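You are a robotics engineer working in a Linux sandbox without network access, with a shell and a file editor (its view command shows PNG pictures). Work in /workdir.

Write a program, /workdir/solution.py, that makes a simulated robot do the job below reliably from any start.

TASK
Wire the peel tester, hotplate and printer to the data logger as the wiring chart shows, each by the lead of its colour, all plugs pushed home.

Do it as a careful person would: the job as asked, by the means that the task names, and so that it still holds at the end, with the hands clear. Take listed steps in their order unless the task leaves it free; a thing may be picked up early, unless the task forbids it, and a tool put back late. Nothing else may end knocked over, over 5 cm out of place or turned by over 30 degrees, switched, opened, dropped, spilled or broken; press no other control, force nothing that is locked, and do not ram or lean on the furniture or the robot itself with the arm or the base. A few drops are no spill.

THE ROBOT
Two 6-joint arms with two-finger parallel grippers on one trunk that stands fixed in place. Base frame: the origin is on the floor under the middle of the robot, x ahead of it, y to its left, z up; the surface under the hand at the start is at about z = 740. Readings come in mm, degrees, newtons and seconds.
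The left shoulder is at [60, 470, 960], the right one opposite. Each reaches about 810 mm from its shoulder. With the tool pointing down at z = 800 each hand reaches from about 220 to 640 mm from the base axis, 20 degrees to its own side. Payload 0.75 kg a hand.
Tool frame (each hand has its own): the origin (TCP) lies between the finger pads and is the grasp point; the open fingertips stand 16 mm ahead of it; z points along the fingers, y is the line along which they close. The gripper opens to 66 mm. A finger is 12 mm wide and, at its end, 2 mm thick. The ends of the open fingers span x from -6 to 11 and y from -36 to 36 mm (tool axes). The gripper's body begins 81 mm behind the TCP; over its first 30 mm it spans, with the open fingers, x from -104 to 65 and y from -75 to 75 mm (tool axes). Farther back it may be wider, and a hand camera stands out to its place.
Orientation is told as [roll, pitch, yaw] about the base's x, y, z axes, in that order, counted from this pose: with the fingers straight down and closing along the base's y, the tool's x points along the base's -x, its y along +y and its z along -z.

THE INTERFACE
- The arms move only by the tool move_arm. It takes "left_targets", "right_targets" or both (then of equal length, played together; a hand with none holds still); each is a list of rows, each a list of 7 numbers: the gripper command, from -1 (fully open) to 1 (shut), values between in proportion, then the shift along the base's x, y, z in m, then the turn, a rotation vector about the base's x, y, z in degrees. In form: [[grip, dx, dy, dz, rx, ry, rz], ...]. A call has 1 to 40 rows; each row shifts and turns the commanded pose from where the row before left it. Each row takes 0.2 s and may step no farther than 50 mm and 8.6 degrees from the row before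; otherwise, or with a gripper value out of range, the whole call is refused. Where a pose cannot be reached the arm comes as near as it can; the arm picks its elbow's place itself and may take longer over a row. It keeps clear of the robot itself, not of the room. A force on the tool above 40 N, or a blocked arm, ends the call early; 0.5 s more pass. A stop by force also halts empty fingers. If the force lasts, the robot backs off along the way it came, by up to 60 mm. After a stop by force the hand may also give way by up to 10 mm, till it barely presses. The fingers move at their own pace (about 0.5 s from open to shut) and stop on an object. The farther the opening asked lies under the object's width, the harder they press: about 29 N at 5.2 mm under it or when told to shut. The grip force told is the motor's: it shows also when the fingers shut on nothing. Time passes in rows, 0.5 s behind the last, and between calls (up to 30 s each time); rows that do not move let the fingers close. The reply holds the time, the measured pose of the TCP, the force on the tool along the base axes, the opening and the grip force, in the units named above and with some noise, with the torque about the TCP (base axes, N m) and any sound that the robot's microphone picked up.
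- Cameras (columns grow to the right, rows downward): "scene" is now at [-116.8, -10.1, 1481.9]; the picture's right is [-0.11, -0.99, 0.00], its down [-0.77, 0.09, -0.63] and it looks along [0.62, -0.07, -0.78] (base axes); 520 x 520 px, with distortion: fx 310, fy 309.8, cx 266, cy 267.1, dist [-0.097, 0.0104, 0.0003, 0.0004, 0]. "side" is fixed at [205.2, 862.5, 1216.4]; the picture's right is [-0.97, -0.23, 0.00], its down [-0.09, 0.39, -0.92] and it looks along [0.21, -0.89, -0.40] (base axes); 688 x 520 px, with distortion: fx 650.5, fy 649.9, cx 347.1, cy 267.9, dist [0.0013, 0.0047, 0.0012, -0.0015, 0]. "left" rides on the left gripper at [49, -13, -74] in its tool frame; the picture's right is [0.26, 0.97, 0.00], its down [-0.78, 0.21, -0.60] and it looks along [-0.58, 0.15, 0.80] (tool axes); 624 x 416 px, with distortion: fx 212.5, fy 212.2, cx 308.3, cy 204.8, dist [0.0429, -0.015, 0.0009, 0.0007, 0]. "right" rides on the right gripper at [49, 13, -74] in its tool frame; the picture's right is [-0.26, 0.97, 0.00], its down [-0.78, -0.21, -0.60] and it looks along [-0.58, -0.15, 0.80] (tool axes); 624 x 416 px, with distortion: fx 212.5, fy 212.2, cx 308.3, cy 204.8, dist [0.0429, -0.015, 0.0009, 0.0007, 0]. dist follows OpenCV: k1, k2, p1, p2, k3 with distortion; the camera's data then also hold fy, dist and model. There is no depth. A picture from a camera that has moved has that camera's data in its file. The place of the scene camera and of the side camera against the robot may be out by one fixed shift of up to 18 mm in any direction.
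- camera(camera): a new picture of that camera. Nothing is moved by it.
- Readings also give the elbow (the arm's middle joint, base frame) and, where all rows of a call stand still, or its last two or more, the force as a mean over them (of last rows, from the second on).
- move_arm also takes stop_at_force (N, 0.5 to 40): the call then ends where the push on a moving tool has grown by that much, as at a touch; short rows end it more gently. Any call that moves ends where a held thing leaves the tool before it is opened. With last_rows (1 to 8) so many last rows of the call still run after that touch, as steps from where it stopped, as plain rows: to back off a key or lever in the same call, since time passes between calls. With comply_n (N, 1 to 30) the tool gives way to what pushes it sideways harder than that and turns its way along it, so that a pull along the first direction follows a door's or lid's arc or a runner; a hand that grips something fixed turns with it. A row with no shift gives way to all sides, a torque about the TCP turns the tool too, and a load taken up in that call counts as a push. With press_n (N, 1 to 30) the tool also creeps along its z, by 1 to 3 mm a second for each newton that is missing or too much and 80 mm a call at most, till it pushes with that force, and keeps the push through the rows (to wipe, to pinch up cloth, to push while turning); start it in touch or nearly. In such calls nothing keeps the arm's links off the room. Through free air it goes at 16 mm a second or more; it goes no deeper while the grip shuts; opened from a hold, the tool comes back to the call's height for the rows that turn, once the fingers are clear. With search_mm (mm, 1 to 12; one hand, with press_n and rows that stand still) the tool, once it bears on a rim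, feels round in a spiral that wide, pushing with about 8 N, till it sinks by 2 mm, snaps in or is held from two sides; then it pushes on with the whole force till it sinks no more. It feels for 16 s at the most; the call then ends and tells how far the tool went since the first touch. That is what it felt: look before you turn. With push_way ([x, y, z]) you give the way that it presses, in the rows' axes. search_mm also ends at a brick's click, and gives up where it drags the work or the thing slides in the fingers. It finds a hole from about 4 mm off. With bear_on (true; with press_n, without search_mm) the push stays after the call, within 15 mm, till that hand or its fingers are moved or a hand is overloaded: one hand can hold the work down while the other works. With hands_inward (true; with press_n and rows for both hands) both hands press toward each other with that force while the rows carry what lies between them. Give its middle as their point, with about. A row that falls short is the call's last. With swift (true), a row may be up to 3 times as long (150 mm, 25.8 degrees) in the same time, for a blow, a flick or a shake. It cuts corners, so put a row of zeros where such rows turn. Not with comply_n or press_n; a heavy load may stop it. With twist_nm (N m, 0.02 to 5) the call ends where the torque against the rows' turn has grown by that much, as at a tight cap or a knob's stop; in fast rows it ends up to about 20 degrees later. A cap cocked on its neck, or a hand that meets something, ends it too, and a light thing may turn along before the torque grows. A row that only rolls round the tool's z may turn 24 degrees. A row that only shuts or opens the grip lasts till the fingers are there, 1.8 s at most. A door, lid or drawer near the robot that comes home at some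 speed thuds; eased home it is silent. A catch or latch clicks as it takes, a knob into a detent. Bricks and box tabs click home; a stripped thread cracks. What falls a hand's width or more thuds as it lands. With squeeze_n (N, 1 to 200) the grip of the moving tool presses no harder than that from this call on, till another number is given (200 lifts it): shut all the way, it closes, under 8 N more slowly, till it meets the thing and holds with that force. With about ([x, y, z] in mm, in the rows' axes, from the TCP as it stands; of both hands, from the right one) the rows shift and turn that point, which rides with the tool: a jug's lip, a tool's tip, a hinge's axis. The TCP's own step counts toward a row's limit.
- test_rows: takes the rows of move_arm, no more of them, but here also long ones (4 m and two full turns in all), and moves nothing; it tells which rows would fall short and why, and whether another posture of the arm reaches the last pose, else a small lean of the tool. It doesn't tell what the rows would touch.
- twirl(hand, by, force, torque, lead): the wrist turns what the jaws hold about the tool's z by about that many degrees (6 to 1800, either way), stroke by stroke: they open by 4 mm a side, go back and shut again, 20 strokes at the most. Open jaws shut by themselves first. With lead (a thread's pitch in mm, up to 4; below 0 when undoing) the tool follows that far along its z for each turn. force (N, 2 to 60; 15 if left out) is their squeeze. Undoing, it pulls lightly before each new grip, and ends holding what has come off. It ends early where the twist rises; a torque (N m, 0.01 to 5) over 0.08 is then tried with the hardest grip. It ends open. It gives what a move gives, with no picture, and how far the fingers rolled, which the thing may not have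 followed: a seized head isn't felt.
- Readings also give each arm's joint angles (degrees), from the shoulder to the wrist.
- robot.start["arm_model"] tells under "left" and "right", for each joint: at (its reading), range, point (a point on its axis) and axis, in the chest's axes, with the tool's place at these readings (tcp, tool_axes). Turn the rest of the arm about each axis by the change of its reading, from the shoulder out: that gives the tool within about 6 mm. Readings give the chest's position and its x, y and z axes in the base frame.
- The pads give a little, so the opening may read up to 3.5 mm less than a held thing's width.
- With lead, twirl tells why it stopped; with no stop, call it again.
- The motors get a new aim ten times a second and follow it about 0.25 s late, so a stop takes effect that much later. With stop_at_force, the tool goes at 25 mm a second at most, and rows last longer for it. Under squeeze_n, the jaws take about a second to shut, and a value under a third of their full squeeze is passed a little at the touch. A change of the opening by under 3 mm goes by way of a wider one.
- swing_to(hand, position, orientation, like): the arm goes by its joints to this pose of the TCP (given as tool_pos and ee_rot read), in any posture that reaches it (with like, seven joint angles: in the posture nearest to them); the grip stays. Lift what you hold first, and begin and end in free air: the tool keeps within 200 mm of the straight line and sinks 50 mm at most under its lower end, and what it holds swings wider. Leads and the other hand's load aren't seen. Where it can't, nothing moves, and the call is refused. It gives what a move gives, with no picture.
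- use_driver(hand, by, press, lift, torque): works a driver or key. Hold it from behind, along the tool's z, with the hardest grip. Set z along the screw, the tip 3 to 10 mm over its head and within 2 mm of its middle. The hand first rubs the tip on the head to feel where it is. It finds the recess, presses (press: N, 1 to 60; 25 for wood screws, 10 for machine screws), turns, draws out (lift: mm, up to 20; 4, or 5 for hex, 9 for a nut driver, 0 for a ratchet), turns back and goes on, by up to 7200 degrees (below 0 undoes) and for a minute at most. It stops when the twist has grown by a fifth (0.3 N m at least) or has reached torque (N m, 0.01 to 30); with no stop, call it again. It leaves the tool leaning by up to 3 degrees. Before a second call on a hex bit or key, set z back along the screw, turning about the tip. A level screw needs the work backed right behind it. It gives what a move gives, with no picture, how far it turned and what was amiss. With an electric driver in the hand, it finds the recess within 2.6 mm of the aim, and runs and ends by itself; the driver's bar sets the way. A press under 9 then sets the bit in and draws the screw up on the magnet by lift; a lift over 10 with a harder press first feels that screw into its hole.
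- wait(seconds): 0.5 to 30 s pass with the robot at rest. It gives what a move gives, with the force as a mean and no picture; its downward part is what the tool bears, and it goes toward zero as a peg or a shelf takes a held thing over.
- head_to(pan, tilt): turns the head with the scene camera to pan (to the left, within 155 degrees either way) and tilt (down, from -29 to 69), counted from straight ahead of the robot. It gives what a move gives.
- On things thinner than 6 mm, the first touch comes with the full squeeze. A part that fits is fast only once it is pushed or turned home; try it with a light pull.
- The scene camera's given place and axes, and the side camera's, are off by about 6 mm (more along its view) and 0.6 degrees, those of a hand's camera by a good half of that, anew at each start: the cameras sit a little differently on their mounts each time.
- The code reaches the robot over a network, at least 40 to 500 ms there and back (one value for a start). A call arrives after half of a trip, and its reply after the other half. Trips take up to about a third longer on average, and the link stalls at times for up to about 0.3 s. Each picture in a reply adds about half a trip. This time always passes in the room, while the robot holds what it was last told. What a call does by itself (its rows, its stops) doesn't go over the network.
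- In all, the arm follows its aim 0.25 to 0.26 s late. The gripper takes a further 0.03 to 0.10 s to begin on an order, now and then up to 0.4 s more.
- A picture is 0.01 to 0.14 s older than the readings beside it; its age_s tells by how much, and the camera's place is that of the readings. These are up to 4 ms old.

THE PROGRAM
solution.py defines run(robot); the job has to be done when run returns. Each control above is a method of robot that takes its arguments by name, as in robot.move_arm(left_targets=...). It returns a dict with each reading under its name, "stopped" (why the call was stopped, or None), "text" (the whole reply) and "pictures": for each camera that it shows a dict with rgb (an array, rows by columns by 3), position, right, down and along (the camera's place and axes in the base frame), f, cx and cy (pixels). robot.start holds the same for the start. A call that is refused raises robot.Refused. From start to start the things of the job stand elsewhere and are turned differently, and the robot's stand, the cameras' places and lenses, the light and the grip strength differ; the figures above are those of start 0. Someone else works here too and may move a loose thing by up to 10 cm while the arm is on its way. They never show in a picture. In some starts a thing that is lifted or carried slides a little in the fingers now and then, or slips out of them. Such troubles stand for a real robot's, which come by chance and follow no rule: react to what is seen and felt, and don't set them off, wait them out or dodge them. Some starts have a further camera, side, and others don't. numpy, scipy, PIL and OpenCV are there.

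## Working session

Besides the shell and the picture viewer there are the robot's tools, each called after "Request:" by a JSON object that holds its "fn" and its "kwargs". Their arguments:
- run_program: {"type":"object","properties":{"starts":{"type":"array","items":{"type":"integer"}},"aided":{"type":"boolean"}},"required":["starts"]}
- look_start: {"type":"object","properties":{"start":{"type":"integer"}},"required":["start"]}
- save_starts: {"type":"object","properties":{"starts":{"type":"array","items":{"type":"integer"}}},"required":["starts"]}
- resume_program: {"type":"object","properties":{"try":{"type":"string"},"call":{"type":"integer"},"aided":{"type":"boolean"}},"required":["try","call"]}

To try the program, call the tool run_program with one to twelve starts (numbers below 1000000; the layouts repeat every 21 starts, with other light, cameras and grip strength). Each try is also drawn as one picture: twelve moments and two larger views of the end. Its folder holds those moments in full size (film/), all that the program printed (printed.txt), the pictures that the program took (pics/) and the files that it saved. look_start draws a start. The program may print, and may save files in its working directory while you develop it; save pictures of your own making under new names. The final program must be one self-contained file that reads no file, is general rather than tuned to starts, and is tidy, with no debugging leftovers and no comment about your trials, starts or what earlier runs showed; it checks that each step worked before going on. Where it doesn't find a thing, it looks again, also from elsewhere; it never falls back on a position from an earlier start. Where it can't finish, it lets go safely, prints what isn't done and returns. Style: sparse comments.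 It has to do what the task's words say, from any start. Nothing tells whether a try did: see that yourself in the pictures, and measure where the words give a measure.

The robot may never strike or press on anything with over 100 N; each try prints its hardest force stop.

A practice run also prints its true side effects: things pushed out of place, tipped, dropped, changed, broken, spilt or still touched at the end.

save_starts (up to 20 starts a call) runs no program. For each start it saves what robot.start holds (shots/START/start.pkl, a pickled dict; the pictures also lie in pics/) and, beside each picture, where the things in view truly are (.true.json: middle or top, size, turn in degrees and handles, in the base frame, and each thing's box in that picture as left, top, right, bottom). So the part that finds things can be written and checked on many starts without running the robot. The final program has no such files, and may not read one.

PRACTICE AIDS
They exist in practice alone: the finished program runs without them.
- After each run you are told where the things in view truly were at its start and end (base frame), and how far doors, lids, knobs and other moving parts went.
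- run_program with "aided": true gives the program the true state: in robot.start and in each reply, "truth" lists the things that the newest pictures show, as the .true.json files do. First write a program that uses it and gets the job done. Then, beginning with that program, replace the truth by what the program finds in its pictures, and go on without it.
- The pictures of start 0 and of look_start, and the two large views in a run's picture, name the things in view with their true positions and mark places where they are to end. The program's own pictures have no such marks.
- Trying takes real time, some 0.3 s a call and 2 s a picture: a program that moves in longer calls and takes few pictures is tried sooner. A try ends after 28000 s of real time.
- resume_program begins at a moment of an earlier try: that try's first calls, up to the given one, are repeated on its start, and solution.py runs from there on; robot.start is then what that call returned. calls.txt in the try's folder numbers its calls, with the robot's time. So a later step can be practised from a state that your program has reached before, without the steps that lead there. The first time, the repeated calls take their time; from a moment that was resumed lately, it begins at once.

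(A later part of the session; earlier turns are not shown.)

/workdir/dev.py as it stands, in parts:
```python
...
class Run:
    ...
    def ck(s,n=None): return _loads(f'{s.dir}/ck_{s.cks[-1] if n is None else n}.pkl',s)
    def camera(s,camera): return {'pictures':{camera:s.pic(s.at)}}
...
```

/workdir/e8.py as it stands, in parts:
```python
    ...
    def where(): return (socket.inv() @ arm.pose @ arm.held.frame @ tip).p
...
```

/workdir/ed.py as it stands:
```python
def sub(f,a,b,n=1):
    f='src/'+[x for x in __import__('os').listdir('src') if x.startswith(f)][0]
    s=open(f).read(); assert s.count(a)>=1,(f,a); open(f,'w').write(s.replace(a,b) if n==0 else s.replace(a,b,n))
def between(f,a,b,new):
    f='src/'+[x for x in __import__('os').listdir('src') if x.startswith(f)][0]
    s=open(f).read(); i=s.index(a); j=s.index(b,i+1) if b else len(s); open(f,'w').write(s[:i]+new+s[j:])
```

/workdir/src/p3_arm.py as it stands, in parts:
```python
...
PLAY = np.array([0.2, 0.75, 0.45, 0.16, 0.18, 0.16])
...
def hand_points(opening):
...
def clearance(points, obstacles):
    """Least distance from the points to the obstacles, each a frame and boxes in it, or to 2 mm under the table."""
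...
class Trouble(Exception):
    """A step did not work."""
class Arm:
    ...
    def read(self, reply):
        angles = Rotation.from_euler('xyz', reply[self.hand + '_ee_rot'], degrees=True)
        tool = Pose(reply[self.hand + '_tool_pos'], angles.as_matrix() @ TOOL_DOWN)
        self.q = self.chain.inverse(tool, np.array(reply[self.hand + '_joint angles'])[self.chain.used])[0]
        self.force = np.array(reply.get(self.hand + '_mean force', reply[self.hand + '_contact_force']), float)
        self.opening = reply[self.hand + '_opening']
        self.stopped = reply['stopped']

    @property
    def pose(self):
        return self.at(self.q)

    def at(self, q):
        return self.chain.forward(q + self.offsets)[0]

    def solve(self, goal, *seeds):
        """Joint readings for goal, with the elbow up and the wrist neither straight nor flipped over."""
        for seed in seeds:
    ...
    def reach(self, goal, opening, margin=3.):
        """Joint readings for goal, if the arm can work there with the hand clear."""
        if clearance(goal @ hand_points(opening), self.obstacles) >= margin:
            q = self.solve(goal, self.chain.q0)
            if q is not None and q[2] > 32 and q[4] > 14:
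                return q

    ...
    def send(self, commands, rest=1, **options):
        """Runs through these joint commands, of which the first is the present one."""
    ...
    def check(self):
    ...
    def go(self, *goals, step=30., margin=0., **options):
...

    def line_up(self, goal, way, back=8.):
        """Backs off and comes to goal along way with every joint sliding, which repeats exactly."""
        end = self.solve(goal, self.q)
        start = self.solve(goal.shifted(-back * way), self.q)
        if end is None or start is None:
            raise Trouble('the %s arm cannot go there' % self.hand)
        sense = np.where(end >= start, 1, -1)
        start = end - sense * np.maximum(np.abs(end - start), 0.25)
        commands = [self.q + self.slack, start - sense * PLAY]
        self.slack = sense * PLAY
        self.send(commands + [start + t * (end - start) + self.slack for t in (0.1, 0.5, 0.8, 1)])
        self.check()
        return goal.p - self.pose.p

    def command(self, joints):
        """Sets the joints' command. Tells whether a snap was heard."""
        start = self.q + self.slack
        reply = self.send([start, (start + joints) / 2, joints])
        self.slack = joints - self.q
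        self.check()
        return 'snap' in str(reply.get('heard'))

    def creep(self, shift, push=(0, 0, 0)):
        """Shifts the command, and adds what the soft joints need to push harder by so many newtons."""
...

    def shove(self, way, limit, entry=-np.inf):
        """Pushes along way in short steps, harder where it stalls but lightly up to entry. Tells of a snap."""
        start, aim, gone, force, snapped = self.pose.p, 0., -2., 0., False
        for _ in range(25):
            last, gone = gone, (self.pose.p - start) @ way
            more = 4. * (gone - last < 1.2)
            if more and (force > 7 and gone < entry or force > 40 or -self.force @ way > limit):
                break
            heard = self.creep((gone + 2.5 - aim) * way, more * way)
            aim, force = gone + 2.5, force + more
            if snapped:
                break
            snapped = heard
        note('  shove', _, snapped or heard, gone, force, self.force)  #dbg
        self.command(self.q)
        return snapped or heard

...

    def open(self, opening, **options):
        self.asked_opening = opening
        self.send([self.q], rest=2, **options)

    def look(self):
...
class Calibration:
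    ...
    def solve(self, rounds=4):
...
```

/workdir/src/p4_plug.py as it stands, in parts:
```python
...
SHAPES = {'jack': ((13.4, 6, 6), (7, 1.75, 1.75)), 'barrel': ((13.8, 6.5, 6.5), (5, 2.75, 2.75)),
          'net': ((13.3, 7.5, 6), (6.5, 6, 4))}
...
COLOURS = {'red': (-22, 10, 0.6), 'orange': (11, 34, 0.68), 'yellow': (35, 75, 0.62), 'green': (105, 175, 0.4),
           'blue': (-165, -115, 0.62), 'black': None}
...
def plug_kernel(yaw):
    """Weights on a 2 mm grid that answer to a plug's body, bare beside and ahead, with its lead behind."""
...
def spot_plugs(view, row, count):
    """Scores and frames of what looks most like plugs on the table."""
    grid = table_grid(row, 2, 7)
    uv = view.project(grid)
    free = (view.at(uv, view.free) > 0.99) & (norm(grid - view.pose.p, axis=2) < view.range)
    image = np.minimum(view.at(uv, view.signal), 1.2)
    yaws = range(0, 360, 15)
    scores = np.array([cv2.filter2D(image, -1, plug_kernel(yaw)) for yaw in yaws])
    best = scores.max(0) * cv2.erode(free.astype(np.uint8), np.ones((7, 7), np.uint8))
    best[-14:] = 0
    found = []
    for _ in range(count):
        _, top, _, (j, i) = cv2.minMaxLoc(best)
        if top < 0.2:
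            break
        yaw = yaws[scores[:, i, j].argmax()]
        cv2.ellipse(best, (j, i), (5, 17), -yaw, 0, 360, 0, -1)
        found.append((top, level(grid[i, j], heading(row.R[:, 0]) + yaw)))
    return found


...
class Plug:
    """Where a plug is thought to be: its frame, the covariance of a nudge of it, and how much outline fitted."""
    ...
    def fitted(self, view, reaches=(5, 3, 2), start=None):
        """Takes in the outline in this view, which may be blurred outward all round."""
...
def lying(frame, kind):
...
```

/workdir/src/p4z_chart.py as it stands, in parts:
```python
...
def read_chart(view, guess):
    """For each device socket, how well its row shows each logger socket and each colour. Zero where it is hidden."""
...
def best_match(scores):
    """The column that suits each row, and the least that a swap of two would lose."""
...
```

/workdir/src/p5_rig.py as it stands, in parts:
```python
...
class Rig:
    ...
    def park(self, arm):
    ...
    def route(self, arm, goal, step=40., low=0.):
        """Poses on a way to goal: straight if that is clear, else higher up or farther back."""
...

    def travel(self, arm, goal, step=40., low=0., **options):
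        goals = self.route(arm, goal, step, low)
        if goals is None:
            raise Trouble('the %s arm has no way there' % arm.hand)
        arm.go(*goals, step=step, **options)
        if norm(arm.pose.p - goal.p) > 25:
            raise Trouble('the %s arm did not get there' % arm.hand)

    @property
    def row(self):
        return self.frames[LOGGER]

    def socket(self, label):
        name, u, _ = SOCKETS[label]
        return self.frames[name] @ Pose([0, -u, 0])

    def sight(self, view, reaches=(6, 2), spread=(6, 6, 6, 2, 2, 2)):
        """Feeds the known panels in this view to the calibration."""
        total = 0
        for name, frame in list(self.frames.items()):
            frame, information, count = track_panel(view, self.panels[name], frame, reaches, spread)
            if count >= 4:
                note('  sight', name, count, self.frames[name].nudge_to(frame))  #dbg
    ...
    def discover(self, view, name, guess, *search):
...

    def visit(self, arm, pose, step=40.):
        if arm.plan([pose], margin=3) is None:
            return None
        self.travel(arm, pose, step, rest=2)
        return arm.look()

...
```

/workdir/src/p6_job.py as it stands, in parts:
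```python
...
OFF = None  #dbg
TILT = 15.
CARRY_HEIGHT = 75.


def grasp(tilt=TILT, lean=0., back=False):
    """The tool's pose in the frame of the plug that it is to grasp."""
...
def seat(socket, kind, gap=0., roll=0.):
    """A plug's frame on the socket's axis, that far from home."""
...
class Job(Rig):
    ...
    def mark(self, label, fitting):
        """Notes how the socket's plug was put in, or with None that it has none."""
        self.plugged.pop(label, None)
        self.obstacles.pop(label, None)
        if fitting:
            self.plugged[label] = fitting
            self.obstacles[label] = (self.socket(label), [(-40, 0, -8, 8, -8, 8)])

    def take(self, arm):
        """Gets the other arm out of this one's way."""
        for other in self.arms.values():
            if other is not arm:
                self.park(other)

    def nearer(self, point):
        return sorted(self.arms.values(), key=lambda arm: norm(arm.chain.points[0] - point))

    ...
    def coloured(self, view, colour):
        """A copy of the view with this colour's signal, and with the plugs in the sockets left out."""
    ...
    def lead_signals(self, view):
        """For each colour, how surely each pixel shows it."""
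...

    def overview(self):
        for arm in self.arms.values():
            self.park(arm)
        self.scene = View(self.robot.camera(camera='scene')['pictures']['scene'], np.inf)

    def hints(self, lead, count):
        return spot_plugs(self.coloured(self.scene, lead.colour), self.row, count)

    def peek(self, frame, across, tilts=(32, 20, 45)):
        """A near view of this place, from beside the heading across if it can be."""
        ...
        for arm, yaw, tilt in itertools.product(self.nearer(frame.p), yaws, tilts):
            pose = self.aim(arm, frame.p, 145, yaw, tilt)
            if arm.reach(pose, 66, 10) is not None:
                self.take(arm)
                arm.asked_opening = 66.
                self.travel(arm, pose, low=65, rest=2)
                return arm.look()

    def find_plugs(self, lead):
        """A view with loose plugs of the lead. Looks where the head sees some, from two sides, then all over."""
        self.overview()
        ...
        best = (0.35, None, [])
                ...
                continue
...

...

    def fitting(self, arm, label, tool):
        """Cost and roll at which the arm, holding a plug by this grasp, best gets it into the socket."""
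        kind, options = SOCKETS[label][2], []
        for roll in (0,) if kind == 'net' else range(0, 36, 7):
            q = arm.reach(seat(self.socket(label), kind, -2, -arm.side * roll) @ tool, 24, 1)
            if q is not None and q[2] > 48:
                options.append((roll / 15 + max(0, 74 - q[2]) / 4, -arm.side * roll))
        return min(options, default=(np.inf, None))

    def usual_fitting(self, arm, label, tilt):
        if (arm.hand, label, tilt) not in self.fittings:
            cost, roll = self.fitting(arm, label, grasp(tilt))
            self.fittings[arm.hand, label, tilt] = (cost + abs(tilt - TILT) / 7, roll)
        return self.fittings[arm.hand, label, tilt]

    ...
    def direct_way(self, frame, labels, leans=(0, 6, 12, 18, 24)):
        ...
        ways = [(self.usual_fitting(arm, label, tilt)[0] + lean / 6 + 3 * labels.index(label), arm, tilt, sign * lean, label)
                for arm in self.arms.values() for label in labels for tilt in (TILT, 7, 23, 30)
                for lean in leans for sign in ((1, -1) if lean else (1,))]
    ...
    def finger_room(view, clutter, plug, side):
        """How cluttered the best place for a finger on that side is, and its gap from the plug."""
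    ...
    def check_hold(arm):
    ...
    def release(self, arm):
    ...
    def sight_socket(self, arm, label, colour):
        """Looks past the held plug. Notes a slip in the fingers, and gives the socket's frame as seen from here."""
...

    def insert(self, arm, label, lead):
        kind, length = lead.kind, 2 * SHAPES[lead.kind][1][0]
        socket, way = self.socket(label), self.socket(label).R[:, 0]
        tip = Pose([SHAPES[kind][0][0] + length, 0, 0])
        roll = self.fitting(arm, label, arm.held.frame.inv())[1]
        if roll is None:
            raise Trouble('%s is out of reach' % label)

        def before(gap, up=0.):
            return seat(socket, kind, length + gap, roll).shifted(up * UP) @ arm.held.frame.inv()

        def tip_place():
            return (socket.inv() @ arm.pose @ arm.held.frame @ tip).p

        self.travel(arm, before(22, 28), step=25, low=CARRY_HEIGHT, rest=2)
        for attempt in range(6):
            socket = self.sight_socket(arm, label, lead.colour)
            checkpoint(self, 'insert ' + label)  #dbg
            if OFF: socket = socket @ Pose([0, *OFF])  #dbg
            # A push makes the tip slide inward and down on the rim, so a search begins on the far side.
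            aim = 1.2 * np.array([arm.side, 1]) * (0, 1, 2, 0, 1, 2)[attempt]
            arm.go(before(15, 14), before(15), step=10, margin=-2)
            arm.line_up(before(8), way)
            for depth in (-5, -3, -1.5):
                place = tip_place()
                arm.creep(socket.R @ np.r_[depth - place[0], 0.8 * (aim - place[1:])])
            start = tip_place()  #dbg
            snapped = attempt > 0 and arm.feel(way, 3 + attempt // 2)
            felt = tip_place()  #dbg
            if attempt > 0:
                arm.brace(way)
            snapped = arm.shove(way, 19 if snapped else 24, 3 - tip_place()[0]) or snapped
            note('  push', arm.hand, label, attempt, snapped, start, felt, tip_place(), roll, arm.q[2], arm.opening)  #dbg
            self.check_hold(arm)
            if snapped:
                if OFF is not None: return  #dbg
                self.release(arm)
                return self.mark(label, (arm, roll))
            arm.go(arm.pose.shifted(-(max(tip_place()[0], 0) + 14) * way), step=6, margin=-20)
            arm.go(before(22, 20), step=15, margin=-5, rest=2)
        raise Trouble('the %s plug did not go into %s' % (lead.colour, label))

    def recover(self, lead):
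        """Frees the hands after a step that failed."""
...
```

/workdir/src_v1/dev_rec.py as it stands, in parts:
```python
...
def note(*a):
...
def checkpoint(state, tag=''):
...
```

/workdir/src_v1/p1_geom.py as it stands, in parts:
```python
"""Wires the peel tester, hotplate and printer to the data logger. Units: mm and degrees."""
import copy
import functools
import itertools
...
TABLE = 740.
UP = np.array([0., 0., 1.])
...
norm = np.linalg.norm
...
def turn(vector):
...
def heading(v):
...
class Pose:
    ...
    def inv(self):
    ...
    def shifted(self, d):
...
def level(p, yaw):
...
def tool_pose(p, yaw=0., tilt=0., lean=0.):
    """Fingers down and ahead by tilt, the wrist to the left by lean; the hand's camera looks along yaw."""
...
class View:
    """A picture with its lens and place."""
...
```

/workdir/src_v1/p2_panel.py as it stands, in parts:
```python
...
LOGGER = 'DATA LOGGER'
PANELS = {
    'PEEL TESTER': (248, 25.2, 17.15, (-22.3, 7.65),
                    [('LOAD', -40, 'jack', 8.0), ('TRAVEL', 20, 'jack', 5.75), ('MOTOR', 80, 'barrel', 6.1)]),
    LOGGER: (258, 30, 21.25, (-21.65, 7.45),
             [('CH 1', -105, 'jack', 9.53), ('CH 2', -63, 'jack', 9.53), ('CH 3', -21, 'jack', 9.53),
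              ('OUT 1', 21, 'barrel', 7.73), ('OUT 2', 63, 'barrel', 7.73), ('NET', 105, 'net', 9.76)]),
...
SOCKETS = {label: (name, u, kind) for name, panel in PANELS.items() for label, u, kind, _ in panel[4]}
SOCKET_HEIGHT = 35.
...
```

View /workdir/v/a.png

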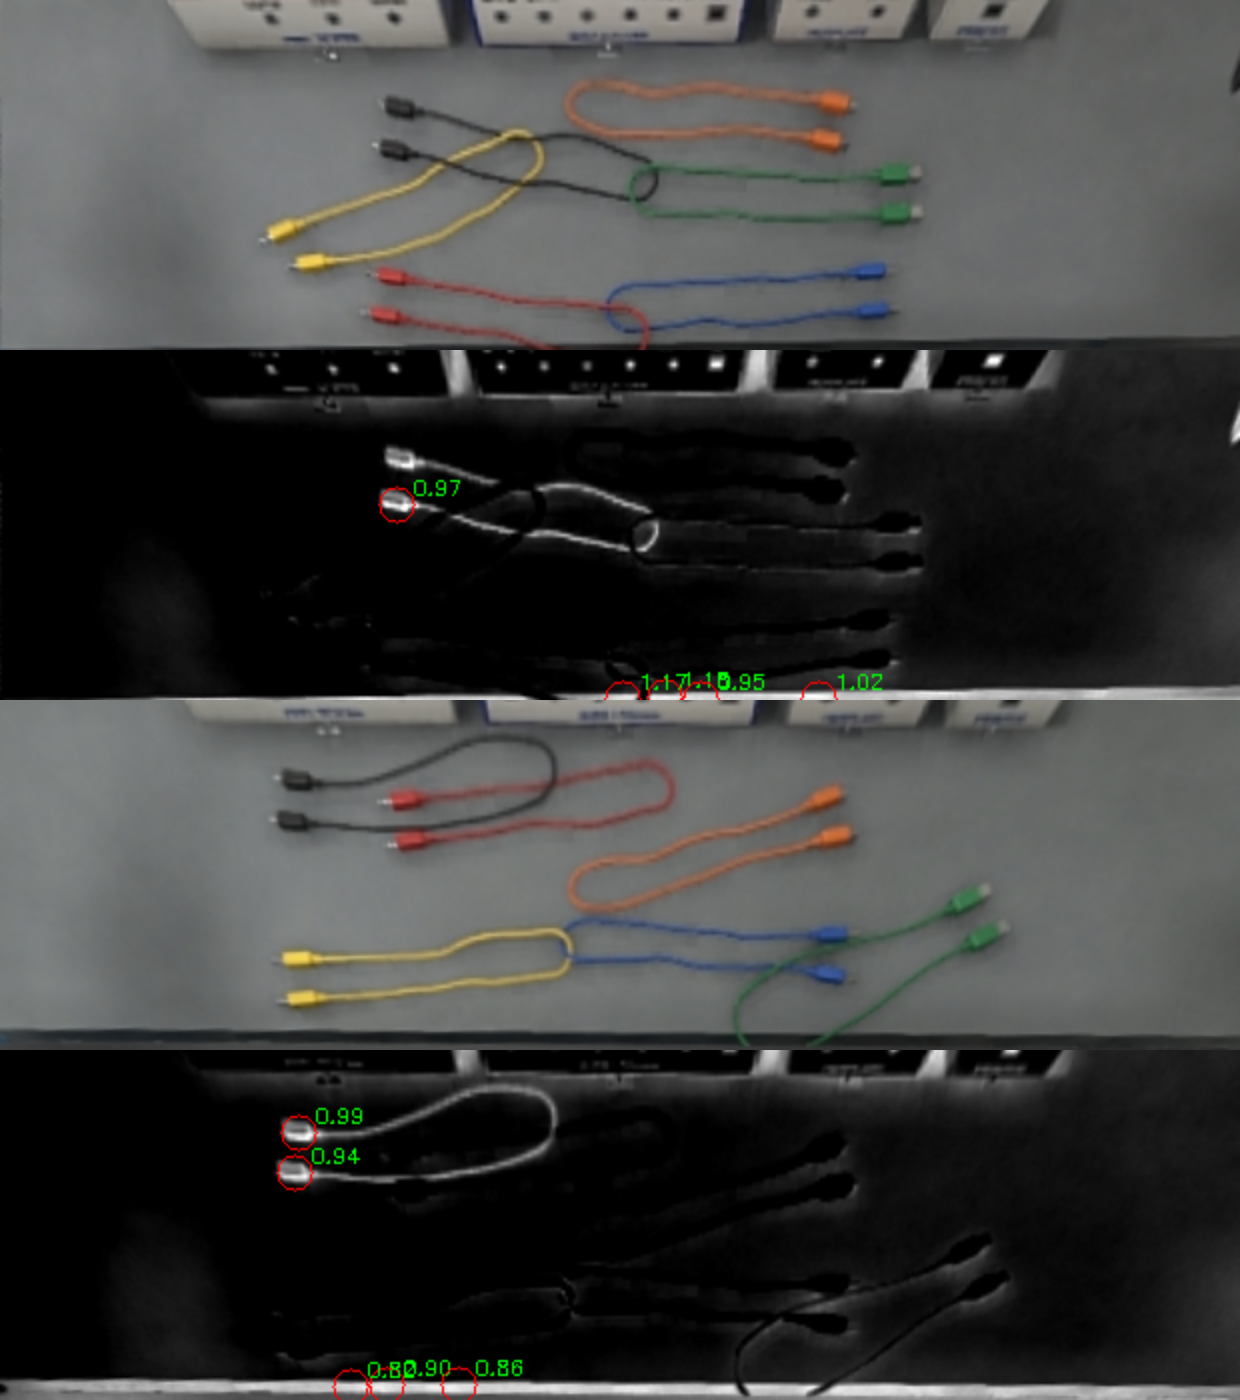

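```bash
cd /workdir; cp -r src src_v2; cat > edit3.py <<'E'
from ed import *
# plugs
sub('p4_', '''    image = np.minimum(view.at(uv, view.signal), 1.2)
''', '''    image = cv2.morphologyEx(np.minimum(view.at(uv, view.signal), 1.2), cv2.MORPH_TOPHAT, np.ones((1, 125), np.uint8))
''')
sub('p4_', "cv2.filter2D(image, -1, plug_kernel(yaw))", "cv2.filter2D(image, -1, plug_kernel(yaw), borderType=cv2.BORDER_REPLICATE)")
# arm
sub('p3', "if q is not None and q[2] > 32 and q[4] > 14:", "if q is not None and 32 < q[2] < 148 and q[4] > 14:")
between('p3', "    def line_up(", "    def command(", '''    def line_up(self, goal, way, back=8.):
        """Backs off and comes to goal along way with every joint sliding. Gives what is left of the way."""
        end = self.solve(goal, self.q)
        start = self.solve(goal.shifted(-back * way), self.q)
        if end is None or start is None:
            raise Trouble('the %s arm cannot go there' % self.hand)
        sense = np.where(end >= start, 1, -1)
        start = end - sense * np.maximum(np.abs(end - start), 0.25)
        commands = [self.q + self.slack, start - sense * PLAY]
        self.slack = sense * PLAY
        self.send(commands + [start + t * (end - start) + self.slack for t in (0.1, 0.5, 0.8, 1)])
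        self.check()
        miss = goal.p - self.pose.p
        if norm(miss) > 6:
            self.slack = self.slack + end - self.q
        return miss

''')
between('p3', "    def shove(", "    def open(", '''    def shove(self, way, limit, entry=-np.inf, sweep=0.):
        """Pushes along way in short steps, harder where it stalls. Up to entry it only sweeps lightly sideways.
        Tells whether something snapped in."""
        start, aim, gone, force, snaps = self.pose.p, 0., -2., 0., []
        while len(snaps) < 25 and not any(snaps[:-1]):
            last, gone = gone, (self.pose.p - start) @ way
            more = 4. * (gone - last < 1.2)
            if more and (force > (7 if gone < entry else 40) or -self.force @ way > limit):
                break
            snaps.append(self.creep((gone + 2.5 - aim) * way + sweep * (0 < gone < entry), more * way))
            aim, force = gone + 2.5, force + more
        note('  shove', len(snaps), any(snaps), gone, force, self.force)  #dbg
        return self.command(self.q) or any(snaps)

''')
# rig
between('p5', "    def travel(", "    @property\n    def row", '''    def travel(self, arm, goal, step=40., low=0., **options):
        for _ in range(2):
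            goals = self.route(arm, goal, step, low)
            if goals is None:
                raise Trouble('the %s arm has no way there' % arm.hand)
            arm.go(*goals, step=step, **options)
            if norm(arm.pose.p - goal.p) < 25:
                return
        raise Trouble('the %s arm did not get there' % arm.hand)

    def take(self, arm):
        """Gets the other arm out of this one's way."""
        for other in self.arms.values():
            if other is not arm:
                self.park(other)

    def overview(self):
        for arm in self.arms.values():
            self.park(arm)
        self.scene = View(self.robot.camera(camera='scene')['pictures']['scene'], np.inf)

''')
between('p5', "    def visit(", None, '''    def visit(self, arm, pose, low=0.):
        """A view from that pose, if the arm gets there."""
        if arm.reach(pose, 66, 10) is not None:
            self.take(arm)
            arm.asked_opening = 66.
            with contextlib.suppress(Trouble):
                self.travel(arm, pose, low=low, rest=2)
                return arm.look()

    def find_logger(self, arm):
        for x, y, yaw in ((370, 60, 0), (430, 60, 0), (370, 150, 10), (370, 0, -15), (310, 60, 0), (400, -60, 0)):
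            view = self.visit(arm, tool_pose([x, y * arm.side, TABLE + 150], yaw * arm.side, 55))
            if view is None:
                continue
            if LOGGER in self.frames:
                guess, depths, yaws = self.row, (-15, 0, 15), (-5, 0, 5)
            else:
                guess, depths, yaws = level([x, 0, TABLE + SOCKET_HEIGHT], 0), np.arange(40, 250, 16), range(-15, 16, 6)
            if self.discover(view, LOGGER, guess, 160, depths, (-5, 0, 5), yaws):
                return
        raise Trouble('the data logger was not found')

    def survey(self, arm, shift):
        """Finds the instruments on this arm's side and calibrates the arm on them."""
        self.find_logger(arm)
        side = arm.side
        for along, distance, yaw, tilt, lean in ((20, 170, -10, 58, 0), (60, 170, 15, 45, 20), (60, 190, -30, 38, -10),
                                                 (190, 180, 10, 55, 0), (290, 180, 18, 55, 0), (380, 180, 27, 55, 0),
                                                 (300, 200, 35, 40, 0), (330, 200, -25, 35, 0)):
            place = self.row @ Pose([0, (along + shift) * side, 0])
            view = self.visit(arm, self.aim(arm, place.p, distance, heading(place.R[:, 0]) + yaw * side, tilt, lean * side))
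            note('survey', arm.hand, along, view is not None)  #dbg
            if view is None:
                continue
            self.sight(view, (10, 4, 2), (10, 10, 10, 4, 4, 4))
            for name in PANELS:
                if name not in self.frames and along > 150:
                    self.discover(view, name, place, 110, (-28, -14, 0, 14, 28), (0,), (-6, 0, 6))

    def find_instruments(self):
        self.overview()
        for shift in (0, 45, -45):
            for arm in self.arms.values():
                self.survey(arm, shift)
            if len(self.frames) == len(PANELS):
                return
        raise Trouble('not all of the instruments were found')

    def chart_views(self, chart):
        self.overview()
        yield self.scene
        for tilt, distance, across in ((50, 330, -50), (40, 280, -100), (58, 380, 0), (45, 260, 30)):
            for arm in self.arms.values():
                yield self.visit(arm, self.aim(arm, chart @ [0, across, 0], distance, -8 * arm.side, tilt))

    def read_wiring(self):
        """Reads the chart behind the logger from ever more places until it is clear. Gives colour and sockets by lead."""
        chart = self.row @ Pose([255, 0, 130], turn([0, 30, 0]))
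        same_kind = [[SOCKETS[a][2] == SOCKETS[b][2] for b in LOGGER_SOCKETS] for a in DEVICE_SOCKETS]
        readings = []
        for view in filter(None, self.chart_views(chart)):
            readings.append(read_chart(view, chart))
            sockets, colours = np.sum(readings, axis=0)
            (sockets, socket_margin), (colours, colour_margin) = best_match(sockets + same_kind), best_match(colours)
            note('wiring', sockets, socket_margin, colours, colour_margin)  #dbg
            if socket_margin > 0.09 and colour_margin > 1:
                return [(list(COLOURS)[c], LOGGER_SOCKETS[s], d) for c, s, d in zip(colours, sockets, DEVICE_SOCKETS)]
        raise Trouble('the wiring chart could not be read')
''')
sub('p1', "import copy\n", "import contextlib\nimport copy\n")
# job
between('p6', "    def take(self", "    def nearer", "")
between('p6', "    def overview(self", "    def hints", "")
between('p6', "            pose = self.aim(arm, frame.p, 145", "    def find_plugs", '''            pose = self.aim(arm, frame.p, 145, yaw, tilt)
            if arm.reach(pose, 66, 10) is not None:
                return self.visit(arm, pose, low=65)

''')
sub('p6', '''        self.plugged.pop(label, None)
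''', '''        self.fittings.clear()
        self.plugged.pop(label, None)
''')
between('p6', "    def fitting(self", "    def usual_fitting", '''    def fitting(self, arm, label, tool):
        """Cost and roll at which the arm, holding a plug by this grasp, best gets it into the socket."""
        kind, options = SOCKETS[label][2], []
        for roll in (0,) if kind == 'net' else range(0, -36 * arm.side, -7 * arm.side):
            home = seat(self.socket(label), kind, -1, roll)
            # The wrist gives under the push, which brings the hand nearer to the instrument.
            bent = home @ Pose(R=turn([0, 6, 0])) @ tool
            q = arm.reach(home @ tool, 24, 2)
            if q is not None and q[2] > 48 and clearance(bent @ hand_points(14), self.obstacles) > 2.5:
                options.append((abs(roll) / 15 + max(0, 72 - q[2]) / 4, roll))
        return min(options, default=(np.inf, None))

''')
sub('p6', "for tilt in (TILT, 7, 23, 30)", "for tilt in TILTS")
sub('p6', "TILT = 15.\n", '''TILT = 15.
TILTS = (TILT, 22, 29, 36)
# Places, outward and up from a socket's middle, where a plug's tip is set down in turn to sweep inward for the hole.
PECKS = ((0.8, -0.2), (1.2, -1.3), (1.2, 1), (2.8, -0.2), (1.5, -2.4), (1.5, 2.1), (-1.5, -0.2), (3.5, -1.6), (3.5, 1.4))
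''')
between('p6', "    def insert(self", "    def recover", '''    def insert(self, arm, label, lead):
        kind, length = lead.kind, 2 * SHAPES[lead.kind][1][0]
        socket, way = self.socket(label), self.socket(label).R[:, 0]
        roll = self.fitting(arm, label, arm.held.frame.inv())[1]
        if roll is None:
            raise Trouble('%s is out of reach' % label)

        def before(gap, up=0.):
            return seat(socket, kind, length + gap, roll).shifted(up * UP) @ arm.held.frame.inv()

        def tip():
            return socket.inv() @ arm.pose @ arm.held.frame @ [SHAPES[kind][0][0] + length, 0, 0]

        self.travel(arm, before(22, 28), step=25, low=CARRY_HEIGHT, rest=2)
        for count, (outward, up) in enumerate(PECKS):
            if count % 3 == 0:
                if count:
                    arm.go(before(15), before(22, 28), step=12, margin=-5, rest=2)
                socket = self.sight_socket(arm, label, lead.colour)
                checkpoint(self, 'insert ' + label)  #dbg
                if OFF: socket = socket @ Pose([0, *OFF])  #dbg
                arm.go(before(15, 14), before(15), step=10, margin=-2)
            arm.line_up(before(8), way)
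            for depth in (-5, -3, -1.5):
                arm.creep(socket.R @ (([depth, outward * arm.side, up] - tip()) * [1, 0.8, 0.8]))
            start = tip()  #dbg
            snapped = arm.shove(way, 24, 2.6 - tip()[0], -0.6 * arm.side * socket.R[:, 1])
            note('  push', arm.hand, label, count, snapped, start, tip(), roll, arm.q[2], arm.opening)  #dbg
            self.check_hold(arm)
            if snapped:
                if OFF is not None: return  #dbg
                self.mark(label, arm)
                return self.release(arm)
            depth = tip()[0]
            arm.go(arm.pose.shifted(-(max(depth, 0) + 10) * way), step=6, margin=-20, rest=0)
            if depth > 5 and count > 0:
                break
        raise Trouble('the %s plug did not go into %s' % (lead.colour, label))

''')
E
python3 edit3.py; cat > db1.py <<'E'
exec(open('dev.py').read())
import re
for run in ('016_start3','016_start4','016_start6'):
    r=Run(run); log=open(r.dir+'/log.txt').read()
    for m in re.finditer(r'\[(\d+)\] above \[([^\]]*)\] \[[^\]]*\] (\S+)',log):
        n=int(m.group(1)); p=np.array(m.group(2).split(),float); ck=max(c for c in r.cks if c<n); job=r.ck(ck)
        colour=re.search(r'\[%d\] checkpoint (\w+) \['%ck,log).group(1); kind={'black':'barrel','orange':'barrel','green':'net'}.get(colour,'jack')
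        v=job.coloured(r.view(n,job),colour); yaw=heading(-v.tool.R[:,0])
        g=lying(level(p,yaw),kind); best=max((Plug(kind,lying(level(p,yaw+a),kind),[2,2,1,3,3,6]).fitted(v) for a in (0,180)),key=lambda x:x.share)
        cl=job.lead_signals(v).max(2)
        nxt=re.search(r'\[(\d+)\] (down \[[^\]]*\]|drag|TROUBLE)',log[m.end():])
        print(run[4:],n,colour,'%.2f'%best.share,[np.round(job.finger_room(v,cl,best,s),2).tolist() for s in (1,-1)],nxt.group(2))
E
python3 db1.py
```

```text
start3 46 black 0.85 [[0.0, 7.0], [0.0, 7.0]] down [-0.01 0.08 0.32]
start3 66 black 0.82 [[0.0, 7.0], [0.0, 7.0]] down [ 0.56 -1.76 -0.22]
start3 86 orange 1.00 [[0.0, 7.0], [0.0, 7.0]] down [ 0.17 1.47 -0.72]
start3 105 orange 1.00 [[0.0, 7.0], [0.0, 7.0]] down [ 1.01 -0.01 -0.72]
start3 125 red 1.00 [[0.0, 7.0], [0.0, 7.0]] down [ 0.38 1.05 -0.53]
start3 144 red 0.89 [[0.0, 7.0], [0.4, 7.0]] down [ 0.99 2.42 -1.02]
start3 163 green 1.00 [[0.0, 7.0], [0.0, 7.0]] down [ 0.33 0.21 -0.25]
start3 184 green 1.00 [[0.0, 7.0], [0.0, 7.0]] down [-0.65 -0.49 0.56]
start3 203 blue 1.00 [[0.0, 7.0], [0.57, 0.5]] TROUBLE
start3 229 blue 0.89 [[0.0, 7.0], [0.57, 0.5]] drag
start3 248 blue 0.96 [[0.0, 7.0], [0.28, 5.0]] down [-0.51 -2.25 0.32]
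start3 269 blue 1.00 [[0.03, 5.0], [0.03, 5.0]] drag
start3 293 blue 0.99 [[0.18, 7.0], [0.0, 7.0]] down [0.52 0.47 0.19]
start3 314 yellow 1.00 [[0.0, 7.0], [0.0, 7.0]] down [-0.96 0.51 0.93]
start3 334 yellow 1.00 [[0.0, 7.0], [0.0, 7.0]] down [ 0.08 -0.62 -1.13]
start3 351 yellow 0.82 [[0.21, 5.0], [0.0, 7.0]] down [0.3 0.02 1.27]
start3 458 green 0.64 [[0.61, 0.5], [0.0, 7.0]] down [-0.06 0.01 -0.14]
start3 473 green 0.55 [[0.61, 0.5], [0.0, 7.0]] down [-0.99 -0.26 -1.44]
start3 574 green 0.64 [[0.0, 7.0], [0.0, 7.0]] drag
start3 592 green 0.84 [[0.0, 7.0], [0.0, 7.0]] down [-0.03 -1.01 -0.4 ]
start3 691 green 0.84 [[0.0, 7.0], [0.0, 7.0]] down [ 0.44 -0.06 -0.23]
start4 44 black 0.92 [[0.0, 7.0], [0.0, 7.0]] down [ 0.76 -0.23 -0.42]
start4 70 black 0.60 [[0.0, 7.0], [0.0, 7.0]] down [-0.24 1.39 -0.43]
start4 88 orange 1.00 [[0.0, 7.0], [0.0, 7.0]] down [ 1.85 0.26 -1.12]
start4 108 orange 1.00 [[0.0, 7.0], [0.0, 7.0]] down [-2.33 0.12 -0.63]
start4 128 green 1.00 [[0.0, 7.0], [0.0, 7.0]] down [ 0.61 0.26 -0.6 ]
start4 147 green 1.00 [[0.0, 7.0], [0.0, 7.0]] down [-1.26 -0.57 -0.05]
start4 166 red 0.98 [[0.0, 7.0], [0.0, 7.0]] down [-0.22 0.05 -0.23]
start4 193 red 1.00 [[0.0, 7.0], [0.0, 7.0]] down [-0.61 0.1 -0.12]
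start4 212 yellow 1.00 [[0.0, 7.0], [0.0, 7.0]] down [ 0.5 -0.37 -0.52]
start4 231 yellow 1.00 [[0.0, 7.0], [0.0, 7.0]] down [ 0.87 0.16 -0.46]
start4 247 yellow 0.92 [[0.2, 7.0], [0.0, 7.0]] down [-0.28 1.55 0.5 ]
start4 272 blue 0.78 [[0.0, 7.0], [0.63, 0.5]] drag
start4 290 blue 1.00 [[0.0, 7.0], [0.0, 7.0]] down [-0.27 -0.51 -0.6 ]
start4 306 blue 0.93 [[0.0, 7.0], [0.0, 7.0]] down [-0.02 -0.83 0.15]
start4 327 blue 1.00 [[0.58, 0.5], [0.0, 7.0]] down [ -3.91  4.86 -10.72]
start4 341 blue 1.00 [[0.43, 5.0], [0.0, 7.0]] down [0.18 0.33 0.03]
start4 436 red 1.00 [[0.0, 7.0], [0.44, 7.0]] drag
start4 454 red 1.00 [[0.0, 7.0], [0.0, 7.0]] down [-2.35 0.48 -2.19]
start6 46 orange 1.00 [[0.0, 7.0], [0.0, 7.0]] down [ 0.49 -0.64 -0.37]
start6 64 orange 1.00 [[0.0, 7.0], [0.0, 7.0]] down [-0.61 -0.88 0.33]
start6 82 green 1.00 [[0.0, 7.0], [0.0, 7.0]] down [-2.09 -2.77 0.74]
start6 108 green 1.00 [[0.0, 7.0], [0.0, 7.0]] down [-0.73 0.06 -0.85]
start6 126 yellow 1.00 [[0.0, 7.0], [0.0, 7.0]] down [-1.46 1.07 0.56]
start6 146 yellow 1.00 [[0.0, 7.0], [0.0, 7.0]] down [-1.22 0.05 0.25]
start6 161 yellow 0.81 [[0.0, 7.0], [0.02, 7.0]] down [-0.32 0.63 0.45]
start6 183 blue 1.00 [[0.0, 7.0], [0.0, 7.0]] down [-0.16 -1.63 0.42]
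start6 198 blue 1.00 [[0.0, 7.0], [0.0, 7.0]] down [ 0.42 -0.52 -0.61]
start6 223 blue 0.71 [[0.0, 7.0], [0.0, 7.0]] drag
start6 246 blue 1.00 [[0.0, 7.0], [0.0, 7.0]] down [-1.12 -1.06 -0.06]
start6 261 blue 1.00 [[0.0, 7.0], [0.13, 7.0]] down [-0.07 -0.43 0.93]
start6 280 red 0.91 [[0.0, 7.0], [0.6, 7.0]] drag
start6 298 red 0.99 [[0.0, 7.0], [0.0, 7.0]] down [-0.02 -0.67 -1.62]
start6 325 red 1.00 [[0.0, 7.0], [0.01, 7.0]] down [ 0.7 -0.79 0.43]
```

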